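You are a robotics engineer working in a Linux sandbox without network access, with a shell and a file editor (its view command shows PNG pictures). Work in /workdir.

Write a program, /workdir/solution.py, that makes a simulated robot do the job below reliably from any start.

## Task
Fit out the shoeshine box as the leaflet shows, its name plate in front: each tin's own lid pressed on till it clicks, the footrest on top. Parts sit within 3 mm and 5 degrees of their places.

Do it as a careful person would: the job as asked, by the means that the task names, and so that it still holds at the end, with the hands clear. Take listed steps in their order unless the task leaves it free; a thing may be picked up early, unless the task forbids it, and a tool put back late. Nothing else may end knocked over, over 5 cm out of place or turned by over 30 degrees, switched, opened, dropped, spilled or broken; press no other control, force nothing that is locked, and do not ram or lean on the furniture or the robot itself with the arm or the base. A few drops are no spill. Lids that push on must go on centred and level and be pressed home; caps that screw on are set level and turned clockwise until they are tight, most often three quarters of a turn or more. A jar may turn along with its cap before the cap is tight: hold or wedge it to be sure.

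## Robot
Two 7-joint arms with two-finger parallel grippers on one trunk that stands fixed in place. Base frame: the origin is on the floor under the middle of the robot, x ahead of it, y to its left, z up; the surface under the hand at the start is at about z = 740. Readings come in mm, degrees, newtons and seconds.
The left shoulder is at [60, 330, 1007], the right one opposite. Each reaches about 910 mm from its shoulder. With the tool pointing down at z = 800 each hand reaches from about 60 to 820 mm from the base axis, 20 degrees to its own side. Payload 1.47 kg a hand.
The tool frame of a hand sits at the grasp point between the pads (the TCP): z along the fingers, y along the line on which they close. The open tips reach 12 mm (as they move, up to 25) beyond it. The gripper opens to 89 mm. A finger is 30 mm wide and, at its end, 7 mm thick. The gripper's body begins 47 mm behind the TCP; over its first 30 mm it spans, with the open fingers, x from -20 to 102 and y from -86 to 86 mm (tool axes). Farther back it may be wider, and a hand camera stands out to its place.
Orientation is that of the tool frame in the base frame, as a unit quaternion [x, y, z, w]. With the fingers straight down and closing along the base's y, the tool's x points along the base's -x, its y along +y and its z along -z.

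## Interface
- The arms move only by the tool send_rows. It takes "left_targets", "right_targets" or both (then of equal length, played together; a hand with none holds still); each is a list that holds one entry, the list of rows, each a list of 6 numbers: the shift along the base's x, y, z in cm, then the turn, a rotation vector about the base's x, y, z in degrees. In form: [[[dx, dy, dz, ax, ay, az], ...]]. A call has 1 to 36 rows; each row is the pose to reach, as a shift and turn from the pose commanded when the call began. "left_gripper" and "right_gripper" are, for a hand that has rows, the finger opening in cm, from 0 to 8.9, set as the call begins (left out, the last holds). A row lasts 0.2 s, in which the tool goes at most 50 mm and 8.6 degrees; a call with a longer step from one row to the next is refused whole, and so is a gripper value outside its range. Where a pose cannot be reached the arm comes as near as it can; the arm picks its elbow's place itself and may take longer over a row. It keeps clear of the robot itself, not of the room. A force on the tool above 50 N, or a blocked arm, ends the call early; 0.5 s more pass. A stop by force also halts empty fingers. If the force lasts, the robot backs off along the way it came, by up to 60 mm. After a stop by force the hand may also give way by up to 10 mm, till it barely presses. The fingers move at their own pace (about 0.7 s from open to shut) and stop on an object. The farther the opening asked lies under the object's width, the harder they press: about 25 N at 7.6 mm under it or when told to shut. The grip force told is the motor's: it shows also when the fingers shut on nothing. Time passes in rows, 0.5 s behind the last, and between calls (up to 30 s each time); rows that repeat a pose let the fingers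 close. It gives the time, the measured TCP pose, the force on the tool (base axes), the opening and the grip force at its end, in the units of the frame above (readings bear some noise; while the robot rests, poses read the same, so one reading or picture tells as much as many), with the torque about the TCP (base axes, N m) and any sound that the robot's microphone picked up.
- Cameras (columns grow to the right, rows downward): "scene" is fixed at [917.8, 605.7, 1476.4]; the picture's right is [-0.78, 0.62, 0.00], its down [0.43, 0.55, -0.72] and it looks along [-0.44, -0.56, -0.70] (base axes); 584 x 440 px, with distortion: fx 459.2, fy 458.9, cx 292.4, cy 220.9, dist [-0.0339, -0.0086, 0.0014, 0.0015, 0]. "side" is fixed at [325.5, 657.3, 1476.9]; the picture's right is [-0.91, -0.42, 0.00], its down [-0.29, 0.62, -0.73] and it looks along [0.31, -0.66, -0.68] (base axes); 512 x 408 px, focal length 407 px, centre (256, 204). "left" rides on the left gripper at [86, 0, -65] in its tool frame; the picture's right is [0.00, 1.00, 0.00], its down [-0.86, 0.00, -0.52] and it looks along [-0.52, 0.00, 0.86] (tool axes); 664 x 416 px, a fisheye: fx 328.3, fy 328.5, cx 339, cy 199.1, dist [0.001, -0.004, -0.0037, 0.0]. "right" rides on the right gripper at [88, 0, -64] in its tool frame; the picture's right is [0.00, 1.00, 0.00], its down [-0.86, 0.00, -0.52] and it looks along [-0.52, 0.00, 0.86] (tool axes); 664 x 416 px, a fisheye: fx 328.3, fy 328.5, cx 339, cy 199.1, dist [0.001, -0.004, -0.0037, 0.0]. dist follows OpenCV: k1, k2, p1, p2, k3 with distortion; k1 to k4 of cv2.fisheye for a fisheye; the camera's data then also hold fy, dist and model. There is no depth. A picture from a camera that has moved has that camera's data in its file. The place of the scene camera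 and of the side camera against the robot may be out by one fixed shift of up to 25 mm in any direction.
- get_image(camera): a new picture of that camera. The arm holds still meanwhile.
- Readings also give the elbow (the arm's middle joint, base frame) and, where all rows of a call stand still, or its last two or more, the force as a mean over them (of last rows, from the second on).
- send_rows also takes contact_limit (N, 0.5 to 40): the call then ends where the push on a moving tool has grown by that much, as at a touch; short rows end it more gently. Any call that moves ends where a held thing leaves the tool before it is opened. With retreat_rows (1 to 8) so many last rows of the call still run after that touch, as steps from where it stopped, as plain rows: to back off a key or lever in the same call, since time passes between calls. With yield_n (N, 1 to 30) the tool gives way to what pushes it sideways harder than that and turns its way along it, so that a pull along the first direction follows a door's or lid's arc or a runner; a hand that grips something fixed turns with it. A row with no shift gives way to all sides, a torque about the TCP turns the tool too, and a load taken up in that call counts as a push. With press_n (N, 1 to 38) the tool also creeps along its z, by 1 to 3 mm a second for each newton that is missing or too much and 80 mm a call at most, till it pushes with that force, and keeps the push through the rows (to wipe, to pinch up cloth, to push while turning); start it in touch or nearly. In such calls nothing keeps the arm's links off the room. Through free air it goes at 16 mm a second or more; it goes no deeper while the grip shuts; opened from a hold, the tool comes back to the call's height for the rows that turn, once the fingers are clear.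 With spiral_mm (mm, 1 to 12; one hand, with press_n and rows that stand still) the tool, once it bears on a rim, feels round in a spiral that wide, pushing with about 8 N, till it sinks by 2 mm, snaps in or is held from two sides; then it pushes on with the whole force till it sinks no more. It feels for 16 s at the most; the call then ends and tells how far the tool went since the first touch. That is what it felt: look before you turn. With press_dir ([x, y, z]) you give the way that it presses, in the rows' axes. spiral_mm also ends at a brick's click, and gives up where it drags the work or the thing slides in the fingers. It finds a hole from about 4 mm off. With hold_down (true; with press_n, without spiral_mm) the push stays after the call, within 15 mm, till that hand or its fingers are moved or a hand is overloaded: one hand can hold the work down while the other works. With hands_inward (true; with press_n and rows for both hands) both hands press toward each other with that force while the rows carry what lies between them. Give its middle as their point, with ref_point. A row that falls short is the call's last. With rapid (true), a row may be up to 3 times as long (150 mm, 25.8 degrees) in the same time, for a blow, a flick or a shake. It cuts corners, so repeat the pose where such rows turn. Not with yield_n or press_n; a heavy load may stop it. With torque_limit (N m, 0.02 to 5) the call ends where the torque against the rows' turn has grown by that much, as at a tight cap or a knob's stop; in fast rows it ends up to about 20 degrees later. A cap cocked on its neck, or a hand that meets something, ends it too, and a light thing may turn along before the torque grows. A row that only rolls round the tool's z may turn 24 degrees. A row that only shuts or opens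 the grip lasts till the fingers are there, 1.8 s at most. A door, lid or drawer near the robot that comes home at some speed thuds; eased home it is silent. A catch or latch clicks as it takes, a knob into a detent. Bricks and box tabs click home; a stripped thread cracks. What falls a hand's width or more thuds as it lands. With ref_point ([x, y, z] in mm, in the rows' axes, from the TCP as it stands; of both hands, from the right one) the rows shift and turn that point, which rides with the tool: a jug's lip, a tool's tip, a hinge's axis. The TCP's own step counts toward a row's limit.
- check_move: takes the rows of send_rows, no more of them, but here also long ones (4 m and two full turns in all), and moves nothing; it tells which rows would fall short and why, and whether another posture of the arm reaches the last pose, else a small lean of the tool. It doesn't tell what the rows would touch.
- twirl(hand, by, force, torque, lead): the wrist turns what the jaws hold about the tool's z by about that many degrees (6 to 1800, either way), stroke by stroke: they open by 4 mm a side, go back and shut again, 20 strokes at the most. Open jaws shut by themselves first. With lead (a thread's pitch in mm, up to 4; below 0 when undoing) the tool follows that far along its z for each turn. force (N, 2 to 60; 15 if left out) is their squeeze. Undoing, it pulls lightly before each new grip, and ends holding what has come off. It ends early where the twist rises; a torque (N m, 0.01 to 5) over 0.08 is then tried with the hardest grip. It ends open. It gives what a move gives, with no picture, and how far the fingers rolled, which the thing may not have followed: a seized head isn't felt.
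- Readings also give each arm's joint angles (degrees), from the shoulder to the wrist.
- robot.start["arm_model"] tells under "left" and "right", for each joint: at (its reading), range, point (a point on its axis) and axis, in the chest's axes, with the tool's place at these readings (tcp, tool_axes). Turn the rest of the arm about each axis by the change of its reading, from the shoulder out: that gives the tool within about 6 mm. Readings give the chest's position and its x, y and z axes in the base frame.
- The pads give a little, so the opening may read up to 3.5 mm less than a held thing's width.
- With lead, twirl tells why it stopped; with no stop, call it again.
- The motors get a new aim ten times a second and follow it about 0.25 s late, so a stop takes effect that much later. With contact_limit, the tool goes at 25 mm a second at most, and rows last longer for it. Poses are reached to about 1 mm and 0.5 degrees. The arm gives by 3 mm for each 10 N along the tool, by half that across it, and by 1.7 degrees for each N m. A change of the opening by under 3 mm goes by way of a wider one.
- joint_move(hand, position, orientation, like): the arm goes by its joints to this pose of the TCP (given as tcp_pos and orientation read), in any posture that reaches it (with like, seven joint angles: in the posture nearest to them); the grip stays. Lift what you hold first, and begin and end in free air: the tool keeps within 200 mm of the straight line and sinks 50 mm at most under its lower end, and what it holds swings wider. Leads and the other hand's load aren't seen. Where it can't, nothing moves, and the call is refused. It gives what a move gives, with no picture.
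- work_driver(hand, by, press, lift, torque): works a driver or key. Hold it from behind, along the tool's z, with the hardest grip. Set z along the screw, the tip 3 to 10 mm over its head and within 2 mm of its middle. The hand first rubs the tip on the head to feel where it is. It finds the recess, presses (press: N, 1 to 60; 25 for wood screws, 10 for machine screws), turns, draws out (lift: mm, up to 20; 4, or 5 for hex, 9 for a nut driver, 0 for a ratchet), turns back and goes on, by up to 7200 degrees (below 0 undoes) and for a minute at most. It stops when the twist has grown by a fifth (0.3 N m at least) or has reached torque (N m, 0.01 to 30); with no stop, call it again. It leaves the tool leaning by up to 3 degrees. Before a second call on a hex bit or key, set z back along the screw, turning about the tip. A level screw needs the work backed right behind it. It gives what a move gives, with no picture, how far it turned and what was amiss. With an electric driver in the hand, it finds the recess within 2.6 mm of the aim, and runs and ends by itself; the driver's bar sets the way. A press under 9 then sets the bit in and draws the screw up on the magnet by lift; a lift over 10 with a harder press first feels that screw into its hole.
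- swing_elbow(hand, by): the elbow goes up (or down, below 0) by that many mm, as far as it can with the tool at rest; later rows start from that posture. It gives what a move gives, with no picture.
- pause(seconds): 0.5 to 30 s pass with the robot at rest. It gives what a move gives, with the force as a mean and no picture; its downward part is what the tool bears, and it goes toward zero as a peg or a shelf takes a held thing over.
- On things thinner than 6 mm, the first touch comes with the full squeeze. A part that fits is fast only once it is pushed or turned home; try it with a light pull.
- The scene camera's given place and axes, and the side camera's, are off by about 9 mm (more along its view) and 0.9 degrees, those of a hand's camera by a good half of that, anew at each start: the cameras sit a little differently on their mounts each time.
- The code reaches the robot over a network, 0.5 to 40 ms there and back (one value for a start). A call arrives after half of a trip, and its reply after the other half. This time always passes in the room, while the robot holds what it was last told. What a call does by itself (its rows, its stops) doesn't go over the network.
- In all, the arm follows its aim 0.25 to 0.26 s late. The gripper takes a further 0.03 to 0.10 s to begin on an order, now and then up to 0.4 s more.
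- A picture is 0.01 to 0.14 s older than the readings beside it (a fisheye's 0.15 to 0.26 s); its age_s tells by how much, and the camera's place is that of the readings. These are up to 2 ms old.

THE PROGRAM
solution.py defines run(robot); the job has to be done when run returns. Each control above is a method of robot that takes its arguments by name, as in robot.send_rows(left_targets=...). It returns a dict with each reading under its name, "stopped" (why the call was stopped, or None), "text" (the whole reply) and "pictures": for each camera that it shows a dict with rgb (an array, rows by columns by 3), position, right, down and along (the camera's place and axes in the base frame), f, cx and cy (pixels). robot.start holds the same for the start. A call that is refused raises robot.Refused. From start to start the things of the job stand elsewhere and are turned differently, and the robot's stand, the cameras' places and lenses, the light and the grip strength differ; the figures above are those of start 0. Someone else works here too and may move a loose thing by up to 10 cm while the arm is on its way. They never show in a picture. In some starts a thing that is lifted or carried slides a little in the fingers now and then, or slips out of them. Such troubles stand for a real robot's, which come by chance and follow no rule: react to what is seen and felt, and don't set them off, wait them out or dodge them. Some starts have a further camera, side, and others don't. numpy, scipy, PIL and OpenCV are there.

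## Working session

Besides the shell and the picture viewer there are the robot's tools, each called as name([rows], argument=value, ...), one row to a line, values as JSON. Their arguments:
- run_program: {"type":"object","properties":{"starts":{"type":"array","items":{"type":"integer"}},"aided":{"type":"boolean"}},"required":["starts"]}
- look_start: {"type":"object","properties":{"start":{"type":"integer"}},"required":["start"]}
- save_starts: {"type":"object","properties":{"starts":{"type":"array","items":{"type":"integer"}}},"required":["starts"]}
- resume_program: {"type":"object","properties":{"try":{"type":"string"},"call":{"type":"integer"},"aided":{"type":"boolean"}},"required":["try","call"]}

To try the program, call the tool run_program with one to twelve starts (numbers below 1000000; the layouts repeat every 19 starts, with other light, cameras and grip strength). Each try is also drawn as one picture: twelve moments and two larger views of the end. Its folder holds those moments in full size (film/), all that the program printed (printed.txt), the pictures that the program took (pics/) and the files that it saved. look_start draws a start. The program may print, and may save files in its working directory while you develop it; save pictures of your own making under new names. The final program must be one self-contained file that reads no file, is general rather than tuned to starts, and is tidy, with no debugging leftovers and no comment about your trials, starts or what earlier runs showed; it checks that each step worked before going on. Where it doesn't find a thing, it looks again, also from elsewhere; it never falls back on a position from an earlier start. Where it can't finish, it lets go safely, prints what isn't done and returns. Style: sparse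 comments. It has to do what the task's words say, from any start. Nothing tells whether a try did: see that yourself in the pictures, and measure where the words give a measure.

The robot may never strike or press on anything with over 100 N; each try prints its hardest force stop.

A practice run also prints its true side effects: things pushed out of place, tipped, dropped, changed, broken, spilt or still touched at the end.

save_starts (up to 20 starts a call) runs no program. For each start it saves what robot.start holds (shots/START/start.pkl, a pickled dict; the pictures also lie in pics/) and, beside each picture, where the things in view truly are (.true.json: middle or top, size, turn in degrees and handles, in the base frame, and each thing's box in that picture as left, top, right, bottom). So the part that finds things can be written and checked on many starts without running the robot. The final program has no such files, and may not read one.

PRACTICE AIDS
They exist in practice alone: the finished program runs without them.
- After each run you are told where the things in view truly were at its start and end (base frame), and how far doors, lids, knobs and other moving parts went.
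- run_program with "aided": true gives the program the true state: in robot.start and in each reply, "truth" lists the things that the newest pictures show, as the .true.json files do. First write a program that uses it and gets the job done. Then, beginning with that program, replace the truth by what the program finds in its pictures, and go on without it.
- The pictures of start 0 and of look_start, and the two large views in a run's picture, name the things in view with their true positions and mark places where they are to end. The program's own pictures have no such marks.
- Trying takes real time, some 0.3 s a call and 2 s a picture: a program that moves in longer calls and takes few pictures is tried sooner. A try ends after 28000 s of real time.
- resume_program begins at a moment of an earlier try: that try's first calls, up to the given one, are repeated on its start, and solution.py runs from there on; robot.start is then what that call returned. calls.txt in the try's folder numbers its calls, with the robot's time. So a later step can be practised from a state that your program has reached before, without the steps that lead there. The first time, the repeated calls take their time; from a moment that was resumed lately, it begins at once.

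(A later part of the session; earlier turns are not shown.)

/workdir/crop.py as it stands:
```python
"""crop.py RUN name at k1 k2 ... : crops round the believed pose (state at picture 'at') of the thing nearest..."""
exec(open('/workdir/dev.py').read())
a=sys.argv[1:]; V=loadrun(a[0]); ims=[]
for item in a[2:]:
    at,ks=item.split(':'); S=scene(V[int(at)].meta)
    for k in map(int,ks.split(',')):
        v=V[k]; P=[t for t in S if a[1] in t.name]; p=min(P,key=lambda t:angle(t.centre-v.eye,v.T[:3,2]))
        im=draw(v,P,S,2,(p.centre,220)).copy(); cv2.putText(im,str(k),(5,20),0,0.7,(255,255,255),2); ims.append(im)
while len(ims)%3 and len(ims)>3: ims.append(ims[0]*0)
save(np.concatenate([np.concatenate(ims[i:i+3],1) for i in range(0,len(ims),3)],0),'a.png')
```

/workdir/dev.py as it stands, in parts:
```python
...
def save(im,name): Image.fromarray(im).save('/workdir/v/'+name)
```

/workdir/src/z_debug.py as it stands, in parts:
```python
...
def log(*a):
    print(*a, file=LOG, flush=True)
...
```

run_program(starts=[63,66,69], aided=true)

```text
start 63: the program ran to its end; ended at 4345 s after 2356 calls; force stops 0; side effects: none; picture: runs/019_start63/film.png
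truly, at the start (base frame, mm): long divider middle [751.0, -67.0, 769.0], turned -90.0 degrees; short divider middle [731.0, 268.0, 769.0], turned -90.0 degrees; footrest post middle [444.0, 393.0, 754.0], turned 23.0 degrees; short divider middle [731.0, -402.0, 769.0], turned -90.0 degrees; footrest post middle [646.0, -503.0, 755.0], turned 10.0 degrees; footrest middle [471.0, -67.0, 757.0], turned -90.0 degrees; small black polish tin middle [501.0, 318.0, 759.0], turned -90.0 degrees; small tan polish tin middle [501.0, 236.0, 759.0], turned -90.0 degrees; small oxblood polish tin middle [501.0, 154.0, 759.0], turned -90.0 degrees; wax dauber middle [693.0, 146.0, 783.0], turned -169.0 degrees; shoe white bottle middle [597.0, 451.0, 757.0], turned -178.0 degrees; small buffing brush middle [476.0, -547.0, 766.0], turned -64.0 degrees; small black polish lid middle [501.0, -370.0, 754.0], turned -90.0 degrees; small tan polish lid middle [501.0, -288.0, 754.0], turned -90.0 degrees; small oxblood polish lid middle [501.0, -452.0, 754.0], turned -90.0 degrees; shoeshine box middle [616.0, -67.0, 774.0], turned -90.0 degrees
truly, at the end (base frame, mm): long divider middle [613.0, -68.0, 777.0], turned -90.0 degrees; short divider middle [612.0, -24.0, 777.0], turned 0.0 degrees; footrest post middle [612.0, 79.0, 834.0], turned 0.0 degrees; short divider middle [615.0, -113.0, 798.0], turned 1.0 degrees; footrest post middle [614.0, -216.0, 834.0], turned -180.0 degrees; footrest middle [613.0, -68.0, 900.0], turned -90.0 degrees; small black polish tin middle [569.0, 21.0, 767.0], turned -130.0 degrees; small tan polish tin middle [570.0, -68.0, 767.0], turned -180.0 degrees; small oxblood polish tin middle [587.0, -158.0, 781.0], turned -61.0 degrees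; wax dauber middle [656.0, 22.0, 791.0], turned -172.0 degrees; shoe white bottle middle [656.0, -69.0, 803.0], turned -22.0 degrees; small buffing brush middle [656.0, -159.0, 778.0], turned 90.0 degrees; small black polish lid middle [569.0, 21.0, 775.0], turned 7.0 degrees; small tan polish lid middle [555.0, -170.0, 776.0], turned -36.0 degrees; small oxblood polish lid middle [389.0, -230.0, 745.0], turned -117.0 degrees
the long divider slipped out of the fingers
the short divider slipped out of the fingers
the short divider does not go into its place
the short divider does not go into its place
the short divider does not go into its place
the short divider does not go into its place
the short divider does not go into its place
the short divider does not go into its place
the short divider does not go into its place
the short divider slipped out of the fingers
the short divider does not go into its place
the black tin slipped out of the fingers
the tan tin slipped out of the fingers
the oxblood tin slipped out of the fingers
the black lid slipped out of the fingers
the tan lid slipped out of the fingers
the oxblood lid slipped out of the fingers
the brush slipped out of the fingers
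the dauber slipped out of the fingers
the bottle slipped out of the fingers
the post slipped out of the fingers
the post slipped out of the fingers
the footrest slipped out of the fingers
The box is fitted out.

start 66: the program ran to its end; ended at 4355 s after 2153 calls; force stops 0; side effects: none; picture: runs/019_start66/film.png
truly, at the start (base frame, mm): long divider middle [801.0, 33.0, 769.0], turned -90.0 degrees; short divider middle [781.0, 368.0, 769.0], turned -90.0 degrees; footrest post middle [670.0, 484.0, 755.0], turned -16.0 degrees; short divider middle [781.0, -302.0, 769.0], turned -90.0 degrees; footrest post middle [625.0, -341.0, 755.0], turned 165.0 degrees; footrest middle [521.0, 33.0, 757.0], turned -90.0 degrees; small black polish tin middle [551.0, 418.0, 759.0], turned -90.0 degrees; small tan polish tin middle [551.0, 336.0, 759.0], turned -90.0 degrees; small oxblood polish tin middle [551.0, 254.0, 759.0], turned -90.0 degrees; wax dauber middle [452.0, 155.0, 774.0], turned -21.0 degrees; shoe white bottle middle [556.0, 526.0, 786.0], turned 125.0 degrees; small buffing brush middle [721.0, -279.0, 770.0], turned 59.0 degrees; small black polish lid middle [551.0, -270.0, 754.0], turned -90.0 degrees; small tan polish lid middle [551.0, -188.0, 754.0], turned -90.0 degrees; small oxblood polish lid middle [557.0, -436.0, 750.0], turned 61.0 degrees; shoeshine box middle [666.0, 33.0, 774.0], turned -90.0 degrees
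truly, at the end (base frame, mm): long divider middle [665.0, 34.0, 777.0], turned -90.0 degrees; short divider middle [665.0, 79.0, 777.0], turned 0.0 degrees; footrest post middle [664.0, 181.0, 834.0], turned 0.0 degrees; short divider middle [665.0, -11.0, 777.0], turned -180.0 degrees; footrest post middle [665.0, -114.0, 834.0], turned -180.0 degrees; footrest middle [664.0, 33.0, 900.0], turned -90.0 degrees; small black polish tin middle [623.0, 122.0, 767.0], turned -91.0 degrees; small tan polish tin middle [619.0, 35.0, 767.0], turned -119.0 degrees; small oxblood polish tin middle [622.0, -55.0, 767.0], turned -122.0 degrees; wax dauber middle [709.0, 124.0, 791.0], turned -28.0 degrees; shoe white bottle middle [707.0, 34.0, 803.0], turned -35.0 degrees; small buffing brush middle [708.0, -56.0, 778.0], turned 91.0 degrees; small black polish lid middle [623.0, 122.0, 775.0], turned 134.0 degrees; small tan polish lid middle [619.0, 34.0, 782.0], turned -54.0 degrees; small oxblood polish lid middle [622.0, -55.0, 775.0], turned 142.0 degrees; slat middle [338.0, -782.0, 756.0], turned -90.0 degrees
the long divider slipped out of the fingers
the short divider slipped out of the fingers
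the short divider slipped out of the fingers
the black tin slipped out of the fingers
the tan tin slipped out of the fingers
the oxblood tin slipped out of the fingers
the black lid slipped out of the fingers
the tan lid slipped out of the fingers
the oxblood lid slipped out of the fingers
the brush slipped out of the fingers
the dauber slipped out of the fingers
the bottle slipped out of the fingers
the post slipped out of the fingers
the post does not go into its place
the post slipped out of the fingers
the footrest slipped out of the fingers
The box is fitted out.

start 69: the program ran to its end; ended at 3119 s after 1550 calls; force stops 0; side effects: none; picture: runs/019_start69/film.png
truly, at the start (base frame, mm): long divider middle [751.0, -67.0, 769.0], turned -90.0 degrees; short divider middle [731.0, 268.0, 769.0], turned -90.0 degrees; footrest post middle [801.0, 294.0, 755.0], turned -27.0 degrees; short divider middle [731.0, -402.0, 769.0], turned -90.0 degrees; footrest post middle [625.0, -491.0, 755.0], turned 14.0 degrees; footrest middle [471.0, -67.0, 757.0], turned -90.0 degrees; small black polish tin middle [493.0, 338.0, 759.0], turned 77.0 degrees; small tan polish tin middle [500.0, 249.0, 759.0], turned -91.0 degrees; small oxblood polish tin middle [501.0, 154.0, 759.0], turned -90.0 degrees; wax dauber middle [747.0, 120.0, 783.0], turned -54.0 degrees; shoe white bottle middle [635.0, 252.0, 795.0], turned -88.0 degrees; small buffing brush middle [587.0, -335.0, 770.0], turned 58.0 degrees; small black polish lid middle [501.0, -370.0, 754.0], turned -90.0 degrees; small tan polish lid middle [501.0, -288.0, 754.0], turned -90.0 degrees; small oxblood polish lid middle [501.0, -452.0, 754.0], turned -90.0 degrees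; shoeshine box middle [616.0, -67.0, 774.0], turned -90.0 degrees
truly, at the end (base frame, mm): long divider middle [616.0, -67.0, 777.0], turned -90.0 degrees; short divider middle [616.0, -21.0, 777.0], turned 0.0 degrees; footrest post middle [616.0, 81.0, 834.0], turned 0.0 degrees; short divider middle [616.0, -112.0, 777.0], turned 0.0 degrees; footrest post middle [616.0, -214.0, 834.0], turned 180.0 degrees; footrest middle [616.0, -66.0, 900.0], turned 90.0 degrees; small tan polish tin middle [386.0, -147.0, 750.0], turned 24.0 degrees; small oxblood polish tin middle [573.0, -157.0, 767.0], turned 102.0 degrees; wax dauber middle [660.0, 24.0, 791.0], turned -99.0 degrees; shoe white bottle middle [659.0, -67.0, 803.0], turned 89.0 degrees; small buffing brush middle [659.0, -157.0, 778.0], turned 90.0 degrees; small black polish lid middle [573.0, 23.0, 775.0], turned 174.0 degrees; small tan polish lid middle [386.0, -147.0, 759.0], turned 112.0 degrees; small oxblood polish lid middle [573.0, -157.0, 775.0], turned -32.0 degrees
the long divider slipped out of the fingers
the short divider slipped out of the fingers
the short divider slipped out of the fingers
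the black tin slipped out of the fingers
the tan tin slipped out of the fingers
the oxblood tin slipped out of the fingers
the black lid slipped out of the fingers
the tan lid slipped out of the fingers
the oxblood lid slipped out of the fingers
the brush slipped out of the fingers
the dauber slipped out of the fingers
the bottle slipped out of the fingers
the post slipped out of the fingers
the post slipped out of the fingers
the post slipped out of the fingers
the footrest slipped out of the fingers
The box is fitted out.
```

```bash
cd /workdir; grep -vE "^  box |^ seat .* True|still_there .* True|^  found|check_move" runs/019_start63/log.txt | cut -c1-190 | sed -n 1,150p
```

```text
calibrate 0.70 [615.5 -67.2 749. ] err [-0.5 -0.2 -0. ] tilt 0.0/0 yaw 0.1 [array([-2.4,  0.3,  0.6, -0.1,  0.1,  0.2]), array([ 3.8,  2.3,  5.6, -0.3,  0.2, -0.2])]
== long divider pic 22 call 55 t 318
 confirm True belief 1.66 support 0.86 err [-0.2 -0.  -0. ] tilt 0.0/0 yaw 0.0
 plan right cost 0.5 w 6 gap 7.0 at [ 0.  71.  51.3] tilt 12>12 az 90 wrist [ 19.  65. -84.] [150.  44. -88.] goal
  gripped 6.0 hover support 0.83 call 67
 STAGED long divider [751. -67. 839.] box [616. -67.]
 TROUBLE the long divider slipped out of the fingers call 71 pic 24
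 LOST long divider last fit 0.83 pic 24 call 71
== review pic 28 call 78
 reviewed; struck []
== long divider pic 32 call 88 t 408
 confirm True belief 1.68 support 0.88 err [-0.3 -0.  -0. ] tilt 0.0/0 yaw 0.4
 plan right cost 0.5 w 6 gap 7.0 at [ 0.  71.  51.3] tilt 12>12 az 90 wrist [ 19.  66. -84.] [150.  44. -88.] goal
  gripped 5.9 hover support 0.82 call 99
  hold prior err [ 0.3 -0.2  0.2] tilt 0.2/1 yaw 0.3 pic 35
  inserted True [-0.   0.4  0.1] calls 3 from call 108
== long divider pic 36 call 113 t 451
== short divider pic 38 call 118 t 459
 confirm True belief 1.44 support 0.80 err [-0.2 -0.4 -0. ] tilt 0.0/0 yaw -0.0
 plan right cost 0.1 w 6 gap 7.0 at [ 0.  48.  48.7] tilt 0>0 az 0 wrist [42. 61. 80.] [81. 55. 20.] goal
  gripped 5.9 hover support 0.85 call 130
 STAGED short divider [ 730. -402.  809.] box [616. -68.]
 TROUBLE the short divider slipped out of the fingers call 134 pic 40
 LOST short divider last fit 0.85 pic 40 call 134
== review pic 44 call 141
 reviewed; struck []
== short divider pic 48 call 151 t 523
 confirm True belief 1.27 support 0.57 err [-0.2 15.4 -0.5] tilt 9.1/9 yaw 0.0
 plan right cost 1.0 w 6 gap 7.0 at [ 0.  48.  48.7] tilt 4>0 az 0 wrist [23. 70. 82.] [81. 55. 20.] goal
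  gripped 5.9 hover support 0.61 call 162
  hold prior err [-15.1   0.   -0.5] tilt 0.3/1 yaw -0.0 pic 51
  inserted False [-1.   1.3 45.4] calls 64 from call 171
 TROUBLE the short divider does not go into its place call 236 pic 51
  hold prior err [ 0.6 15.1 -0.4] tilt 0.2/1 yaw -0.4 pic 52
  inserted True [ 0.3 -0.1  0.5] calls 3 from call 243
== review pic 53 call 248
 reviewed; struck []
== short divider pic 57 call 258 t 712
 confirm True belief 1.31 support 0.71 err [-0.8 15.1 -0. ] tilt 0.0/0 yaw -0.1
 plan right cost 0.1 w 6 gap 7.0 at [ 0.  48.  48.7] tilt 0>0 az 0 wrist [43. 61. 80.] [81. 55. 20.] goal
  gripped 6.2 hover support 0.74 call 270
  hold prior err [-15.3  -0.2   0. ] tilt 0.5/1 yaw 0.0 pic 60
  inserted False [-2.2 -1.7 44.5] calls 64 from call 276
 TROUBLE the short divider does not go into its place call 341 pic 60
  hold prior err [ 0.2 15.4  0.1] tilt 0.3/1 yaw -0.0 pic 61
  inserted True [ 0.1 -0.2 -0.1] calls 3 from call 346
== review pic 62 call 351
 reviewed; struck []
== short divider pic 66 call 361 t 888
 confirm True belief 1.22 support 0.65 err [-0.7 15.6 -0. ] tilt 0.0/0 yaw -0.3
 plan right cost 0.1 w 6 gap 7.0 at [ 0.  48.  48.7] tilt 0>0 az 0 wrist [43. 61. 80.] [81. 55. 20.] goal
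  gripped 5.9 hover support 0.76 call 373
  hold prior err [-15.7   0.   -0.1] tilt 0.2/0 yaw -0.2 pic 69
  inserted False [-6.5  0.1 43.8] calls 64 from call 383
 TROUBLE the short divider does not go into its place call 448 pic 69
  hold prior err [ 0.  15.4 -0. ] tilt 0.2/0 yaw 0.1 pic 70
  inserted True [ 0.2  0.7 -0.2] calls 3 from call 457
== review pic 71 call 462
 reviewed; struck []
== short divider pic 75 call 472 t 1064
 confirm True belief 1.25 support 0.65 err [-0.8 15.9 -0. ] tilt 0.0/0 yaw -0.1
 plan right cost 0.1 w 6 gap 7.0 at [ 0.  48.  48.7] tilt 0>0 az 0 wrist [43. 61. 80.] [81. 55. 20.] goal
  gripped 5.7 hover support 0.66 call 484
  hold prior err [-16.    0.2  -0.4] tilt 0.3/1 yaw -0.1 pic 78
  inserted False [-0.7  0.8 44.8] calls 64 from call 494
 TROUBLE the short divider does not go into its place call 559 pic 78
  hold prior err [ 0.3 16.1 -0.2] tilt 0.4/1 yaw 0.3 pic 79
  inserted True [-0.1  0.3 -0.3] calls 3 from call 564
== review pic 80 call 569
 reviewed; struck []
== short divider pic 84 call 579 t 1233
 confirm True belief 1.24 support 0.64 err [ 0.1 17.8 -0. ] tilt 0.0/0 yaw -0.1
 plan right cost 0.1 w 6 gap 7.0 at [ 0.  48.  48.7] tilt 0>0 az 0 wrist [44. 61. 80.] [81. 55. 20.] goal
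  gripped 6.0 hover support 0.75 call 591
  hold prior err [-17.2  -0.6  -0. ] tilt 0.3/1 yaw 0.3 pic 87
  inserted False [ 8.  -0.8 44.2] calls 64 from call 598
 TROUBLE the short divider does not go into its place call 663 pic 87
  hold prior err [ 0.2 17.2 -0.5] tilt 0.1/0 yaw -0.0 pic 88
  inserted True [ 0.3  0.3 -0.3] calls 3 from call 671
== review pic 89 call 676
 reviewed; struck []
== short divider pic 93 call 686 t 1407
 confirm True belief 1.31 support 0.71 err [-0.4 16.9 -0. ] tilt 0.0/0 yaw -0.0
 plan right cost 0.1 w 6 gap 7.0 at [ 0.  48.  48.7] tilt 0>0 az 0 wrist [42. 61. 80.] [81. 55. 20.] goal
  gripped 6.0 hover support 0.79 call 698
  hold prior err [-16.8   0.5   0.4] tilt 0.1/0 yaw -0.1 pic 96
  inserted False [-6.1  0.1 44.2] calls 64 from call 706
 TROUBLE the short divider does not go into its place call 771 pic 96
  hold prior err [ 0.  16.4  0.7] tilt 0.1/0 yaw -0.3 pic 97
  inserted True [ 0.2 -0.5  0.1] calls 3 from call 780
== review pic 98 call 785
 reviewed; struck []
== short divider pic 102 call 795 t 1576
 confirm True belief 1.27 support 0.69 err [-0.4 16.2 -0. ] tilt 0.0/0 yaw -0.1
 plan right cost 0.1 w 6 gap 7.0 at [ 0.  48.  48.7] tilt 0>0 az 0 wrist [43. 61. 80.] [81. 55. 20.] goal
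  gripped 6.1 hover support 0.77 call 807
  hold prior err [-15.8  -0.6  -0.2] tilt 0.3/0 yaw 0.2 pic 105
  inserted False [-2.9 -0.1 43.6] calls 64 from call 817
 TROUBLE the short divider does not go into its place call 882 pic 105
 HOPELESS the short divider will not go into its place pic 105 call 882
== review pic 106 call 885
 seat short divider False support 0.23 0.25 off [41.9  0.5] err [-6.2 -1.6 18.9] tilt 0.5/15
 reviewed; struck ['short divider']
== short divider pic 110 call 895 t 1731
 confirm True belief 1.52 support 0.82 err [-0.7  0.1 -0. ] tilt 0.0/0 yaw 0.1
 plan left cost 0.6 w 6 gap 7.0 at [ 0.  30.  48.7] tilt 0>0 az 0 wrist [47. 60. 82.] [ 40.  63. -31.] goal
  gripped 6.1 hover support 0.88 call 910
 STAGED short divider [731. 268. 814.] box [616. -67.]
 TROUBLE the short divider slipped out of the fingers call 914 pic 112
 LOST short divider last fit 0.88 pic 112 call 914
== review pic 116 call 921
 seat short divider False support 0.24 0.25 off [41.9  0.5] err [-6.1 -1.6 18.9] tilt 0.5/15
 reviewed; struck ['short divider']
== short divider pic 120 call 933 t 1795
 confirm True belief 1.40 support 0.58 err [0.  0.7 5.2] tilt 10.3/9 yaw -0.0
 plan left cost 1.5 w 6 gap 7.0 at [ 0.  30.  48.7] tilt 6>0 az 0 wrist [26. 71. 84.] [ 90.  54. -34.] goal
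  gripped 6.0 hover support 0.63 call 948
  hold prior err [-0.8  0.   4.9] tilt 0.0/4 yaw -0.1 pic 123
  inserted False [-4.5 -0.9 25.6] calls 66 from call 958
 TROUBLE the short divider does not go into its place call 1025 pic 123
  hold prior err [0.  0.7 6.2] tilt 0.2/4 yaw 0.2 pic 124
  inserted False [ 0.7  5.7 11.7] calls 64 from call 1034
== review pic 125 call 1100
 seat short divider False support 0.25 0.28 off [41.9  0.5] err [-0.8 -1.1 20.9] tilt 0.5/15
 reviewed; struck ['short divider']
== short divider pic 129 call 1112 t 2146
 confirm True belief 1.44 support 0.80 err [-0.8  0.5 -0. ] tilt 0.0/0 yaw 0.1
 plan left cost 0.6 w 6 gap 7.0 at [ 0.  30.  48.7] tilt 0>0 az 0 wrist [48. 60. 83.] [ 42.  62. -32.] goal
  gripped 6.1 hover support 0.91 call 1127
  hold prior err [-0.1 -0.3  0.5] tilt 0.3/0 yaw 0.3 pic 132
  inserted True [ 0.  -0.  -0.2] calls 3 from call 1135
== short divider pic 133 call 1140 t 2187
== black tin pic 135 call 1145 t 2194
 confirm True belief 1.81 support 0.78 err [-0.9  0.2  0.1] tilt 0.0/0
 plan left cost 0.8 w 48 gap 7.0 at [ 0.   0.  28.9] tilt 0>0 az -45 wrist [284.  38.   5.] [129.  46.  13.] goal
  gripped 47.4 hover support 0.82 call 1156
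 STAGED black tin [500. 318. 793.] box [612. -68.]
 TROUBLE the black tin slipped out of the fingers call 1160 pic 137
 LOST black tin last fit 0.82 pic 137 call 1160
  still_there tan tin False belief -0.63 support 0.03 err [-69.2   7.9   0.1] tilt 0.0/0
 LOST tan tin last fit 0.03 pic 140 call 1167
== review pic 144 call 1174
 seat short divider False support 0.26 0.28 off [41.9  0.5] err [-0.9 -1.1 20.9] tilt 0.5/15
 reviewed; struck ['short divider']
== black tin pic 148 call 1186 t 2267
 confirm True belief 1.74 support 0.74 err [-1.   0.6  0.1] tilt 0.0/0
 plan left cost 0.8 w 48 gap 7.0 at [ 0.   0.  28.9] tilt 0>0 az -30 wrist [284.  38.  -0.] [129.  46.  -2.] goal
  gripped 47.9 hover support 0.80 call 1200
  hold prior err [-0.   1.1  0.1] tilt 0.4/1 | fit 0.70 err [0.9 0.2 0.7] tilt 0.7/1  pic 151
  set_down True [ 0.1 -0.4  0.3] calls 1
```

```bash
cd /workdir && cat > brief.sh <<'EOF'
#!/bin/bash
# brief.sh RUN from to : compact log
grep -vE "^  box |^ seat .* True|still_there .* True|check_move|^== review|reviewed; struck \[\]|^ LOST|slipped out|^  gripped|set_down True.* calls [12]$|inserted True.*calls [1-5] " runs/$1*/log.txt | sed -E 's/ wrist .*\] ([a-zA-Z]+)$/ \1/; s/ gap [0-9.]+ at \[[^]]*\]//; s/ confirm/ c/; s/belief/b/; s/support/s/g; s/ call [0-9]+ t [0-9]+//; s/ +/ /g; s/ box \[.*//' | cut -c1-${4:-170} | sed -n "$2,$3p"
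EOF
chmod +x brief.sh; ./brief.sh 019_start63 112 270
```

```text
 seat short divider False s 0.26 0.28 off [41.9 0.5] err [-0.9 -1.1 20.9] tilt 0.5/15
 reviewed; struck ['short divider']
== black tin pic 148
 c True b 1.74 s 0.74 err [-1. 0.6 0.1] tilt 0.0/0
 plan left cost 0.8 w 48 tilt 0>0 az -30 goal
 hold prior err [-0. 1.1 0.1] tilt 0.4/1 | fit 0.70 err [0.9 0.2 0.7] tilt 0.7/1 pic 151
== black tin pic 152
== tan tin pic 154
 c True b 1.88 s 0.79 err [-0.8 0.4 0.1] tilt 0.0/0
 plan left cost 4.7 w 48 tilt 0>0 az -90 goal
 STAGED tan tin [569. 161. 806.]
 found tan tin 1.91 [569. 160. 759.] err [-0.4 0.3 0.1] tilt 0.0/0
 seat short divider False s 0.27 0.28 off [41.9 0.5] err [-0.9 -1.1 20.9] tilt 0.5/15
 reviewed; struck ['short divider']
== tan tin pic 164
 c True b 1.91 s 0.79 err [-0.5 0.2 0.1] tilt 0.0/0
 plan left cost 4.7 w 48 tilt 0>0 az -90 goal
 hold prior err [-0.5 0.8 0.4] tilt 0.2/0 | fit 0.79 err [-0.5 -1.7 1.2] tilt 1.3/0 taken pic 167
== tan tin pic 168
== oxblood tin pic 170
 c True b 1.87 s 0.79 err [-0.9 0.3 0.1] tilt 0.0/0
 plan right cost 5.1 w 48 tilt 0>0 az 90 goal
 STAGED oxblood tin [ 571. -159. 862.]
 ! 1301 right [ 570. -158.6 880.6] J [-15. 22. 38. 108. -17. 55. -60.] ['heard: thud']
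 MISSING oxblood tin
 MISSING oxblood tin
 MISSING oxblood tin
 HOPELESS the oxblood tin is nowhere to be seen pic 207 call 1384
 seat oxblood tin False s 0.19 0.19 off [1384. 0.] err [-487. 1057. -770.9] tilt 0.0/48
 seat short divider False s 0.26 0.28 off [41.9 0.5] err [-1.3 -1.1 20.9] tilt 0.5/15
 reviewed; struck ['oxblood tin', 'short divider']
== black lid pic 212
 c True b 2.01 s 0.78 err [-0.1 -0.3 -0. ] tilt 0.0/0
 plan right cost 1.0 w 51.4 tilt 0>0 az 45 goal
 STAGED black lid [ 544. -126. 864.]
 found black lid 1.36 [ 542. -126. 799.] err [-1.5 -0.8 -9.2] tilt 23.2/9
 seat oxblood tin False s 0.21 0.20 off [1384.1 0. ] err [-487. 1057. -770.9] tilt 0.0/48
 seat short divider False s 0.23 0.23 off [41.9 0.5] err [-1.3 -1.1 20.9] tilt 0.5/15
 reviewed; struck ['oxblood tin', 'short divider']
== black lid pic 222
 c True b 1.39 s 0.49 err [-0.9 -2. -6.1] tilt 12.9/9
 plan right cost 1.1 w 51.4 tilt 13>0 az 45 goal
 hold prior err [ 0.5 0.4 -5.6] tilt 0.1/20 | fit 0.50 err [-1. -1.1 -1.1] tilt 0.4/20 taken pic 225
 pushed False [ 1.4 2.4 -1. ] calls 3
== black lid pic 226
 c True b 1.15 s 0.59 err [-0.9 -1.5 -3.9] tilt 9.3/0
 plan left cost 2.7 w 51.4 tilt 9>0 az -0 Stances
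 hold prior err [-0.1 0.1 -4. ] tilt 0.5/9 | fit 0.59 err [-1.9 0. 0.4] tilt 0.5/9 taken pic 229
 seat oxblood tin False s 0.18 0.18 off [1383.9 0. ] err [-487. 1058. -770.9] tilt 0.0/48
 seat short divider False s 0.25 0.27 off [41.9 0.5] err [-1.5 -1. 20.9] tilt 0.5/15
 reviewed; struck ['oxblood tin', 'short divider']
== black lid pic 234
 c True b 1.79 s 0.75 err [-1.1 0.1 -0. ] tilt 0.0/0
 plan left cost 0.8 w 51.4 tilt 0>0 az -45 goal
 hold prior err [-0.6 0.5 -1.2] tilt 0.3/1 | fit 0.76 err [-0.9 0.8 -0.9] tilt 0.5/1 pic 237
 pushed True [ 0.3 -0.3 -0.5] calls 2
 set_down True [ 0.1 0.3 -0.1] calls 3
== closed black tin pic 238
== tan lid pic 240
 c True b 2.07 s 0.80 err [-0.2 -0.4 -0. ] tilt 0.0/0
 plan right cost 5.8 w 51.4 tilt 0>0 az -60 goal
 STAGED tan lid [ 539. -166. 858.]
 MISSING tan lid
 MISSING tan lid
 MISSING tan lid
 HOPELESS the tan lid is nowhere to be seen pic 277 call 1625
 seat short divider False s 0.27 0.28 off [41.9 0.5] err [-1.3 -1.1 20.9] tilt 0.5/15
 seat oxblood tin False s 0.20 0.22 off [1384.1 0. ] err [-487. 1058. -770.9] tilt 0.0/48
 reviewed; struck ['oxblood tin', 'short divider']
== oxblood lid pic 282
 c True b 1.89 s 0.77 err [-0.1 -0.4 -0. ] tilt 0.0/0
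 NO PLAN
 easiest ('right', 'cost 1.3', 'tilt 0', array([ 507.9, -449.1, 772.7])) of 595
 STAGED oxblood lid [ 501. -453. 775.]
 found oxblood lid 2.04 [ 500. -453. 754.] err [-0.6 -0.6 -0. ] tilt 0.0/0
 seat short divider False s 0.27 0.28 off [41.9 0.5] err [-1.4 -1.2 20.9] tilt 0.5/15
 seat oxblood tin False s 0.24 0.23 off [1384.1 0. ] err [-487. 1058. -770.9] tilt 0.0/47
 reviewed; struck ['oxblood tin', 'short divider']
== oxblood lid pic 292
 c True b 1.93 s 0.78 err [-0. -0.7 -0. ] tilt 0.0/0
 NO PLAN
 easiest ('right', 'cost 1.3', 'tilt 0', array([ 506.8, -447.4, 772.7])) of 592
 LIFTCLEAR oxblood lid True
 found oxblood lid 2.05 [ 594. -370. 754.] err [-0.3 -0.9 -0. ] tilt 0.0/0
== oxblood lid pic 298
 c True b 1.95 s 0.80 err [ 0.1 -0.8 -0. ] tilt 0.0/0
 NO PLAN
 easiest ('right', 'cost 1.5', 'tilt 3', array([ 593.1, -370.5, 773.7])) of 576
 LIFTCLEAR oxblood lid True
 found oxblood lid 1.99 [ 341. -119. 745.] err [-0.2 -0.2 0. ] tilt 0.0/0
== oxblood lid pic 304
 c True b 1.88 s 0.81 err [0.3 0.1 0. ] tilt 0.0/0
 NO PLAN
 easiest ('right', 'cost 1.3', 'tilt 0', array([ 348.5, -122.6, 763.8])) of 586
 LIFTCLEAR oxblood lid True
 found oxblood lid 1.98 [ 360. -264. 745.] err [-1. -0.5 0. ] tilt 0.0/0
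== oxblood lid pic 310
 c True b 1.92 s 0.81 err [-0.7 -0.8 0. ] tilt 0.0/0
 NO PLAN
 easiest ('right', 'cost 1.3', 'tilt 0', array([ 365.7, -270.5, 763.8])) of 582
 LIFTCLEAR oxblood lid True
 found oxblood lid 1.97 [ 375. -240. 745.] err [-0.4 -0.3 0. ] tilt 0.0/0
== oxblood lid pic 316
 c True b 1.91 s 0.80 err [-0.1 -0.3 0. ] tilt 0.0/0
 NO PLAN
 easiest ('right', 'cost 1.5', 'tilt 3', array([ 374.7, -240.1, 764.7])) of 589
 LIFTCLEAR oxblood lid True
 found oxblood lid 2.00 [ 345. -111. 745.] err [-0.9 -0.8 0. ] tilt 0.0/0
== oxblood lid pic 322
 c True b 1.83 s 0.80 err [-0.5 -0.9 0. ] tilt 0.0/0
 NO PLAN
 easiest ('right', 'cost 1.5', 'tilt 3', array([ 344.5, -111.2, 764.7])) of 577
 LIFTCLEAR oxblood lid True
 found oxblood lid 1.99 [ 389. -206. 745.] err [-0.2 -0.7 0.3] tilt 0.7/0
== oxblood lid pic 328
 c True b 1.90 s 0.81 err [ 0. -0.6 0. ] tilt 0.0/0
 NO PLAN
 easiest ('right', 'cost 1.5', 'tilt 8', array([ 384.6, -209. , 765. ])) of 554
 LIFTCLEAR oxblood lid True
 found oxblood lid 2.01 [ 341. -119. 745.] err [-1. -0.6 0. ] tilt 0.0/0
== oxblood lid pic 334
 c True b 1.85 s 0.81 err [-0.5 -0.6 -0. ] tilt 0.0/0
 NO PLAN
 easiest ('right', 'cost 1.3', 'tilt 0', array([ 348.7, -122.4, 763.8])) of 586
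 LIFTCLEAR oxblood lid True
 found oxblood lid 1.99 [ 360. -263. 745.] err [-1.1 -0.4 0. ] tilt 0.0/0
== oxblood lid pic 340
 c True b 1.94 s 0.82 err [-0.6 -0.6 0. ] tilt 0.0/0
 NO PLAN
 easiest ('right', 'cost 1.5', 'tilt 1', array([ 354.6, -269.2, 764.1])) of 587
 LIFTCLEAR oxblood lid True
 found oxblood lid 2.03 [ 594. -370. 754.] err [-0.7 -0.6 -0. ] tilt 0.0/0
== oxblood lid pic 346
 c True b 1.92 s 0.78 err [-0.2 -0.5 -0. ] tilt 0.0/0
 NO PLAN
 easiest ('right', 'cost 1.5', 'tilt 1', array([ 586.8, -372.6, 773.1])) of 582
 LIFTCLEAR oxblood lid True
 found oxblood lid 1.99 [ 388. -205. 745.] err [-0.1 -0.5 0. ] tilt 0.0/0
== oxblood lid pic 352
 c True b 1.90 s 0.81 err [ 0.2 -0.4 0. ] tilt 0.0/0
 NO PLAN
 easiest ('right', 'cost 1.3', 'tilt 0', array([ 389.8, -213.9, 763.6])) of 576
 LIFTCLEAR oxblood lid True
 found oxblood lid 1.99 [ 348. -173. 745.] err [-0.6 -1. 0. ] tilt 0.0/0
== oxblood lid pic 358
 c True b 1.91 s 0.82 err [-0.3 -1. -0. ] tilt 0.0/0
 NO PLAN
 easiest ('right', 'cost 1.5', 'tilt 3', array([ 348.4, -174.4, 764.7])) of 584
 LIFTCLEAR oxblood lid True
 found oxblood lid 2.01 [ 391. -201. 745.] err [-0.1 -0.1 0. ] tilt 0.0/0
== oxblood lid pic 364
 c True b 1.93 s 0.81 err [ 0.1 -0.2 0. ] tilt 0.0/0
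 NO PLAN
 easiest ('right', 'cost 1.5', 'tilt 1', array([ 385.5, -206.9, 764.1])) of 577
 LIFTCLEAR oxblood lid True
 found oxblood lid 2.01 [ 388. -231. 745.] err [-1. -0.9 0. ] tilt 0.0/0
 HOPELESS the oxblood lid will not go into its place pic 369 call 1961
== brush pic 370
 c True b 1.38 s 0.66 err [-0.5 -0.7 -1.1] tilt 8.5/8 yaw -0.1
```

```bash
cd /workdir && ./brief.sh 019_start63 271 400 140 | grep -vE "seat (short divider|oxblood|tan lid)|struck|^ plan.*goal$"; echo; echo =======66; ./brief.sh 019_start66 17 400 140 | grep -vE "^ plan.*goal$|^== (closed|.* tin|.*divider)|c True b (1\.[5-9]|2)[0-9. s]*err \[-?[01]\.[0-9]? -?[01]\.[0-9]? -?[01]\.[0-9]? ?\]|found [a-z ]*(1\.[5-9]|2)[0-9.]* \[[^]]*\] err \[-?[01]\.[0-9]? -?[01]\.[0-9]? -?[01]\.[0-9]? ?\]" | head -130
```

```text
 STAGED brush [ 475. -548. 788.]
 found brush 1.59 [ 480. -566. 761.] err [-0.1 -0.6 -0.5] tilt 0.0/0 yaw 0.1
== brush pic 380
 c True b 1.41 s 0.66 err [ 0.1 -0.5 -0.5] tilt 0.0/0 yaw -0.0
 hold prior err [-0.5 -0.3 -0.8] tilt 0.4/1 yaw 0.6 pic 383
 set_down True [ 0.3 -0.3 -0. ] calls 3
== brush pic 384
== dauber pic 386
 c True b 1.22 s 0.62 err [-0.9 0.2 0.7] tilt 0.0/0
 STAGED dauber [655. 22. 805.]
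 found dauber 1.23 [655. 22. 792.] err [-0.9 -0.2 0.7] tilt 0.0/0
== dauber pic 396
== bottle pic 398
 c True b 1.66 s 0.72 err [-0.6 -0.7 -0.1] tilt 90.0/90
 STAGED bottle [597. 450. 783.]
 found bottle 1.87 [596. 453. 757.] err [-1.6 -0.5 -0.1] tilt 90.0/90
== bottle pic 408
 c True b 1.64 s 0.71 err [-1.4 -0.9 -0.1] tilt 90.0/90
 hold prior err [-0. 0. -0.9] tilt 0.2/0 pic 411
== bottle pic 412
== post pic 418
 c True b 2.06 s 0.77 err [-0.4 -0.5 -0. ] tilt 90.0/90
 STAGED post [ 639. -443. 791.]
 found post 1.90 [ 638. -442. 755.] err [-0.5 -0.2 -0. ] tilt 90.0/90
== post pic 428
 c True b 1.88 s 0.68 err [ 0. -0.6 -0. ] tilt 90.0/90
 hold prior err [0.3 0.1 0.8] tilt 0.2/0 yaw 0.2 pic 431
== post pic 432
== post pic 434
 c True b 1.96 s 0.69 err [-0.1 -1.5 -1.5] tilt 85.8/85
 STAGED post [483. 317. 813.]
 found post 1.97 [482. 302. 755.] err [-1.4 -0.2 -0. ] tilt 90.0/90
== post pic 444
 c True b 1.90 s 0.70 err [-1.5 0.2 -0. ] tilt 90.0/90
 hold prior err [-0.4 0.3 -0.9] tilt 0.6/1 yaw -0.5 pic 447
== post pic 448
== footrest pic 450
 c True b 2.00 s 0.82 err [-0.4 -0.4 -0. ] tilt 0.0/0 yaw 0.0
 STAGED footrest [470. -68. 794.]
 found footrest 2.06 [470. -67. 757.] err [-0.2 -0.4 -0. ] tilt 0.0/0 yaw 0.2
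== footrest pic 460
 c True b 2.02 s 0.83 err [-0. -0.4 -0. ] tilt 0.0/0 yaw 0.1
 hold prior err [-0.4 -1. -0.6] tilt 0.2/0 yaw 0.3 pic 463
== footrest pic 464
end t 4932 cpu 804 calls 2356 pics 470

=======66
 STAGED long divider [802. 33. 806.]
 c True b 1.47 s 0.76 err [-0.3 0.1 -0. ] tilt 0.0/0 yaw -0.2
 hold prior err [ 0. 0.5 -0.5] tilt 0.3/1 yaw 0.1 pic 35
 c True b 1.48 s 0.75 err [-0.2 -0.6 -0. ] tilt 0.0/0 yaw -0.0
 STAGED short divider [ 782. -303. 807.]
 found short divider 1.55 [ 781. -286. 769.] err [-0.3 4.6 -0. ] tilt 0.0/0 yaw -0.1
 hold prior err [-0.4 -0.5 -0.3] tilt 0.1/0 yaw 0.0 pic 51
 c True b 1.47 s 0.71 err [-0.2 0.9 -0. ] tilt 0.0/0 yaw 0.1
 STAGED short divider [766. 329. 813.]
 NO PLAN
 easiest ('left', 'cost 3.2', 'tilt 1', array([742.9, 297.7, 774.2])) of 147
 LIFTCLEAR short divider True
 plan left cost 8.5 w 40 tilt 0>30 az -27 Meeting
 hold prior err [-0.6 2.3 1.9] tilt 64.3/64 | fit 0.57 err [-1. 0.7 -1.4] tilt 64.3/64 taken pic 74
 handed over
 hold prior err [ 2. -0.4 4.1] tilt 0.3/4 yaw 0.0 pic 75
 STAGED black tin [591. 256. 807.]
 hold prior err [-1.1 1. -0.1] tilt 0.3/179 | fit 0.68 err [-1.2 1. -0.5] tilt 7.2/179 taken pic 91
 STAGED tan tin [618. 49. 825.]
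 found tan tin 1.48 [620. 52. 767.] err [-2.2 0.7 0.1] tilt 0.0/0
 c True b 1.47 s 0.72 err [-1.8 -0.1 0.1] tilt 0.0/0
 NO PLAN
 easiest None of 0
 LIFTCLEAR tan tin False
 easiest ('left', 'cost 0.0', 'tilt 15', array([619.3, 50. , 804.6])) of 112
 DRAG tan tin True [ 0. -12. 0.]
 seat tan tin False s 0.58 0.65 off [3.8 0. ] err [-1. -1.2 0.1] tilt 0.0/0
 hold prior err [-0.4 0.6 -0.1] tilt 0.3/1 | fit 0.78 err [0.2 0. 0.8] tilt 0.3/1 pic 109
 set_down True [-0.1 0.6 0.2] calls 3
 STAGED oxblood tin [551. 255. 800.]
 hold prior err [-0.4 -0. 0.6] tilt 0.3/0 | fit 0.87 err [ 0.1 -0.5 1.9] tilt 0.3/0 pic 125
== black lid pic 128
 STAGED black lid [ 572. -132. 823.]
== black lid pic 138
 hold prior err [-0.4 0.7 0.2] tilt 0.1/0 | fit 0.73 err [-0.4 0.7 1.5] tilt 0.2/0 pic 141
 pushed False [ 0.7 -0.1 -1.3] calls 3
== black lid pic 142
 c True b 1.28 s 0.65 err [-1.1 1.4 -2.7] tilt 0.0/0
 easiest ('left', 'cost 0.0', 'tilt 0', array([621.1, 124.3, 804.3])) of 144
 pushed False [ 1.3 -0.5 -1. ] calls 2
 PRESS black lid False
== black lid pic 144
 c True b 1.21 s 0.58 err [-0.5 0.1 -2.7] tilt 0.3/0
 plan left cost 1.5 w 51.4 tilt 0>0 az -0 Stances
 hold prior err [-0.1 -0.2 -2.1] tilt 0.1/1 | fit 0.74 err [-1.2 -0.2 0.2] tilt 0.4/1 pic 147
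 seat black tin False s 0.59 0.59 off [3.4 0. ] err [-1.6 0.9 0.2] tilt 0.0/180
 reviewed; struck ['black tin']
 seat black tin False s 0.63 0.68 off [3.2 0. ] err [-1.3 0. 0.2] tilt 0.0/180
 hold prior err [ 0. -0. 0.7] tilt 0.2/180 | fit 0.72 err [-0.3 0.3 0.6] tilt 6.4/180 taken pic 155
== black lid pic 158
 hold prior err [-0.1 0.4 -0.6] tilt 0.2/0 | fit 0.71 err [-0.8 1.1 1. ] tilt 0.7/0 pic 161
 pushed False [ 2.2 -0.8 -1.8] calls 3
== black lid pic 162
 c True b 1.10 s 0.56 err [-0.9 -0.5 -3.7] tilt 3.3/4
 easiest ('left', 'cost 0.0', 'tilt 0', array([621.4, 124.6, 804.3])) of 144
 pushed False [ 0.7 -0.8 -0.9] calls 2
 PRESS black lid False
== black lid pic 164
 c True b 1.00 s 0.50 err [ 0.3 0.2 -2.7] tilt 0.7/0
 plan left cost 0.5 w 51.4 tilt 1>0 az -0 Stances
 hold prior err [ 0.5 0.5 -2.5] tilt 0.1/1 | fit 0.76 err [-1. 0.5 -0.1] tilt 0.1/1 pic 167
== black lid pic 172
 hold prior err [-0.6 0.5 -0.9] tilt 0.3/1 | fit 0.76 err [-1.1 1. 0.4] tilt 0.9/1 pic 175
 pushed False [ 1.3 -0.6 -1.8] calls 3
== black lid pic 176
 c True b 1.25 s 0.64 err [-1.1 0.6 -2.7] tilt 0.0/0
 easiest ('left', 'cost 0.0', 'tilt 0', array([620.7, 125.6, 804.3])) of 144
 pushed False [ 0.9 -0.4 -1.2] calls 2
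 PRESS black lid False
== black lid pic 178
 c True b 1.20 s 0.58 err [-0.1 0.4 -2.7] tilt 0.0/0
 plan left cost 0.5 w 51.4 tilt 0>0 az -0 Stances
 hold prior err [ 0.2 -0.6 -2.1] tilt 0.5/0 | fit 0.80 err [-0.2 -0.5 1.1] tilt 2.0/0 pic 181
 seat black tin False s 0.59 0.58 off [3.7 0. ] err [-1.1 1.8 0.2] tilt 0.0/180
 reviewed; struck ['black tin']
 seat black tin False s 0.63 0.68 off [2.9 0. ] err [-0.7 0.8 0.2] tilt 0.0/180
 hold prior err [-1.1 1.2 -0. ] tilt 0.3/180 | fit 0.72 err [-0.5 0.6 0.2] tilt 6.6/180 taken pic 189
== black lid pic 192
 hold prior err [-0.9 0.1 -0.8] tilt 0.3/1 | fit 0.77 err [-2.6 1.8 -0.7] tilt 0.4/1 taken pic 195
 pushed False [ 1.7 -1.1 -0.7] calls 3
== black lid pic 196
 c True b 0.98 s 0.52 err [-1.1 1.7 -7.6] tilt 6.1/13
 easiest ('left', 'cost 0.0', 'tilt 0', array([621. , 124.7, 804.3])) of 144
 pushed False [ 1.5 -1.3 7.1] calls 2
 PRESS black lid False
== black lid pic 198
 c True b 0.98 s 0.51 err [-1.7 2.3 -8. ] tilt 22.9/15
 NO PLAN
 easiest ('left', 'cost 3.3', 'tilt 5', array([621.7, 126.9, 791. ])) of 101
 LIFTCLEAR black lid True
== black lid pic 208
 hold prior err [-0.1 0.3 -0.4] tilt 0.4/1 | fit 0.73 err [-0.5 0.7 1. ] tilt 0.4/1 pic 211
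 pushed False [ 1.1 -0.8 -1.5] calls 3
 HOPELESS the black lid will not go into its place pic 211 call 858
== tan lid pic 212
 STAGED tan lid [ 576. -110. 825.]
 found tan lid 1.40 [ 554. -162. 757.] err [ 0.7 -0.6 2.6] tilt 6.0/180
== tan lid pic 222
 c True b 1.40 s 0.54 err [-0.4 -0.5 -0. ] tilt 0.0/180
 hold prior err [-0.1 0.1 -0.9] tilt 0.1/180 | fit 0.59 err [1.7 1.9 5.1] tilt 2.3/180 taken pic 225
 pushed False [2.5 1. 2.4] calls 3
== tan lid pic 226
 c False b 0.68 s 0.45 err [ 2.2 2.2 -7. ] tilt 0.7/180
 found tan lid 1.06 [621. 32. 772.] err [-0.5 -0.4 -9.7] tilt 0.0/180
== tan lid pic 231
 c False b 0.76 s 0.51 err [-0.2 -0.3 -9.7] tilt 0.0/180
 found tan lid 1.16 [621. 32. 785.] err [-0.6 -0.2 2.9] tilt 5.3/180
== tan lid pic 236
 c True b 0.82 s 0.50 err [-0.6 -0.2 2.8] tilt 5.8/180
 easiest ('left', 'cost 0.0', 'tilt 0', array([621.6, 33.1, 804.3])) of 144
 pushed False [ 0.9 -0.5 -1. ] calls 2
 PRESS tan lid False
== tan lid pic 238
 c False b 0.67 s 0.46 err [ 2.1 -1.3 2.8] tilt 5.8/180
 MISSING tan lid
 found tan lid 1.32 [619. 34. 773.] err [-0.3 -0.1 -9.3] tilt 7.5/180
== tan lid pic 261
 c False b 0.75 s 0.47 err [-0.2 -0.2 -9.3] tilt 7.5/180
 MISSING tan lid
 found tan lid 1.24 [619. 34. 772.] err [-0.5 0.3 -9.6] tilt 8.9/180
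== tan lid pic 284
 c False b 0.67 s 0.43 err [-0.6 0.2 -9.6] tilt 8.9/180
 MISSING tan lid
 found tan lid 1.34 [619. 34. 773.] err [ 0. -0. -9.4] tilt 5.0/180
== tan lid pic 307
 c False b 0.67 s 0.47 err [-0.1 -0.1 -9.4] tilt 5.0/180
 MISSING tan lid
 MISSING tan lid
 found tan lid 1.19 [619. 34. 773.] err [-0.1 0. -9.4] tilt 5.3/180
== tan lid pic 344
```

```bash
cd /workdir && grep -n "^== black tin\|^== tan lid" runs/019_start66/log.txt | head; python3 crop.py 019_start66 "black tin" 88:88,89 92:92 && cp v/a.png v/b.png && python3 crop.py 019_start66 "tan lid" 222:222,223 226:226 && python3 -c "
from PIL import Image; import numpy as np
Image.fromarray(np.concatenate([np.array(Image.open('/workdir/v/b.png')),np.array(Image.open('/workdir/v/a.png'))],0)).save('/workdir/v/a.png')"; ./brief.sh 019_start66 17 600 140 | grep -vE "^ plan.*goal$|^== (closed|.* tin|.*divider)|c True b (1\.[5-9]|2)[0-9. s]*err \[-?[01]\.[0-9]? -?[01]\.[0-9]? -?[01]\.[0-9]? ?\]|found [a-z ]*(1\.[5-9]|2)[0-9.]* \[[^]]*\] err \[-?[01]\.[0-9]? -?[01]\.[0-9]? -?[01]\.[0-9]? ?\]" | tail -n +131 | grep -v "tan lid\|c False" | head -60
```

```text
101:== black tin pic 78 call 297 t 899
117:== black tin pic 88 call 329 t 964
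124:== black tin pic 92 call 349 t 994
238:== black tin pic 152 call 588 t 1452
247:== black tin pic 156 call 607 t 1485
308:== black tin pic 186 call 741 t 1744
317:== black tin pic 190 call 764 t 1776
360:== tan lid pic 212 call 858 t 1966
380:== tan lid pic 222 call 892 t 2033
387:== tan lid pic 226 call 913 t 2072
== oxblood lid pic 475
 STAGED oxblood lid [ 571. -351. 790.]
 seat tan tin False s 0.54 0.67 off [3.3 0. ] err [-0.9 -0.3 0.2] tilt 0.0/0
 reviewed; struck ['tan tin']
 seat tan tin False s 0.71 0.76 off [2. 0.] err [ 0.4 -0. 0.1] tilt 0.0/0
 c True b 0.95 s 0.47 err [-0.3 0.2 -0.5] tilt 0.3/0
 NO PLAN
 easiest None of 0
 LIFTCLEAR tan tin False
 easiest None of 0
 DRAG tan tin False [0. 0. 0.]
 HOPELESS there is no way to take hold of the tan tin pic 486 call 1560
== oxblood lid pic 487
 hold prior err [-0.6 -0.1 0.1] tilt 0.0/0 | fit 0.82 err [-0.3 0.2 0.7] tilt 1.4/0 pic 490
 pushed True [ 0.6 -0. -0.1] calls 2
== brush pic 493
 c True b 1.08 s 0.60 err [-0.2 -0.4 -0.5] tilt 0.0/0 yaw -0.0
 STAGED brush [ 720. -263. 796.]
 found brush 1.10 [ 718. -262. 769.] err [-0.5 -0.1 -0.5] tilt 0.0/0 yaw 1.1
 seat tan tin False s 0.83 0.43 off [3. 0.] err [-0.1 -0.2 0.1] tilt 0.0/0
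 reviewed; struck ['tan tin']
== brush pic 503
 c True b 1.09 s 0.62 err [ 0.1 -0.2 -0.5] tilt 0.0/0 yaw -0.3
 hold prior err [-0.4 -1. -0.6] tilt 0.3/0 yaw 0.2 pic 506
== brush pic 507
== dauber pic 509
 c True b 1.42 s 0.72 err [-0.8 0.9 0.8] tilt 0.0/0
 STAGED dauber [548. 144. 851.]
 MISSING dauber
 found dauber 1.15 [557. 146. 793.] err [-0.8 1.1 -0.9] tilt 24.8/22
 seat tan tin False s 0.64 0.73 off [2.9 0. ] err [-0.5 0.4 0.2] tilt 0.0/0
 reviewed; struck ['tan tin']
== dauber pic 537
 c True b 1.10 s 0.52 err [-1.2 1.2 -1. ] tilt 24.6/22
 hold prior err [-0.5 0.4 -2. ] tilt 0.1/3 pic 540
 set_down True [-0.3 0.6 -1.6] calls 3
== dauber pic 541
== bottle pic 543
 c True b 1.50 s 0.78 err [ 0. 1. -0.] tilt 0.0/0
 STAGED bottle [652. 185. 871.]
 found bottle 1.46 [648. 188. 845.] err [-0.2 0.5 -0.3] tilt 0.3/0
 seat tan tin False s 0.61 0.78 off [3. 0.] err [-0.6 -0.1 0.2] tilt 0.0/0
 reviewed; struck ['tan tin']
== bottle pic 553
 c True b 1.37 s 0.57 err [-0.1 0.4 0.3] tilt 0.1/0
 hold prior err [-0.2 0.4 0.4] tilt 0.3/1 pic 556
== bottle pic 557
 seat tan tin False s 0.64 0.71 off [2.8 0. ] err [-0.2 0.6 0.2] tilt 0.0/0
 reviewed; struck ['tan tin']
== post pic 563
 STAGED post [ 647. -206. 836.]
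 found post 1.50 [ 664. -177. 784.] err [2. 6.2 1.2] tilt 69.5/70
 seat tan tin False s 0.77 0.44 off [2.9 0. ] err [ 0.1 -0. 0.2] tilt 0.0/0
 reviewed; struck ['tan tin']
== post pic 573
 hold prior err [-0.2 -0.3 0.5] tilt 0.3/1 yaw 1.5 pic 576
 inserted False [-0.7 -4.9 45.5] calls 64 from call 1877
 TROUBLE the post does not go into its place call 1942 pic 576
 hold prior err [ 1.2 -2.1 1.5] tilt 90.2/91 pic 577
 seat tan tin False s 0.78 0.43 off [2.8 0. ] err [ 0. -0.1 0.2] tilt 0.0/0
```

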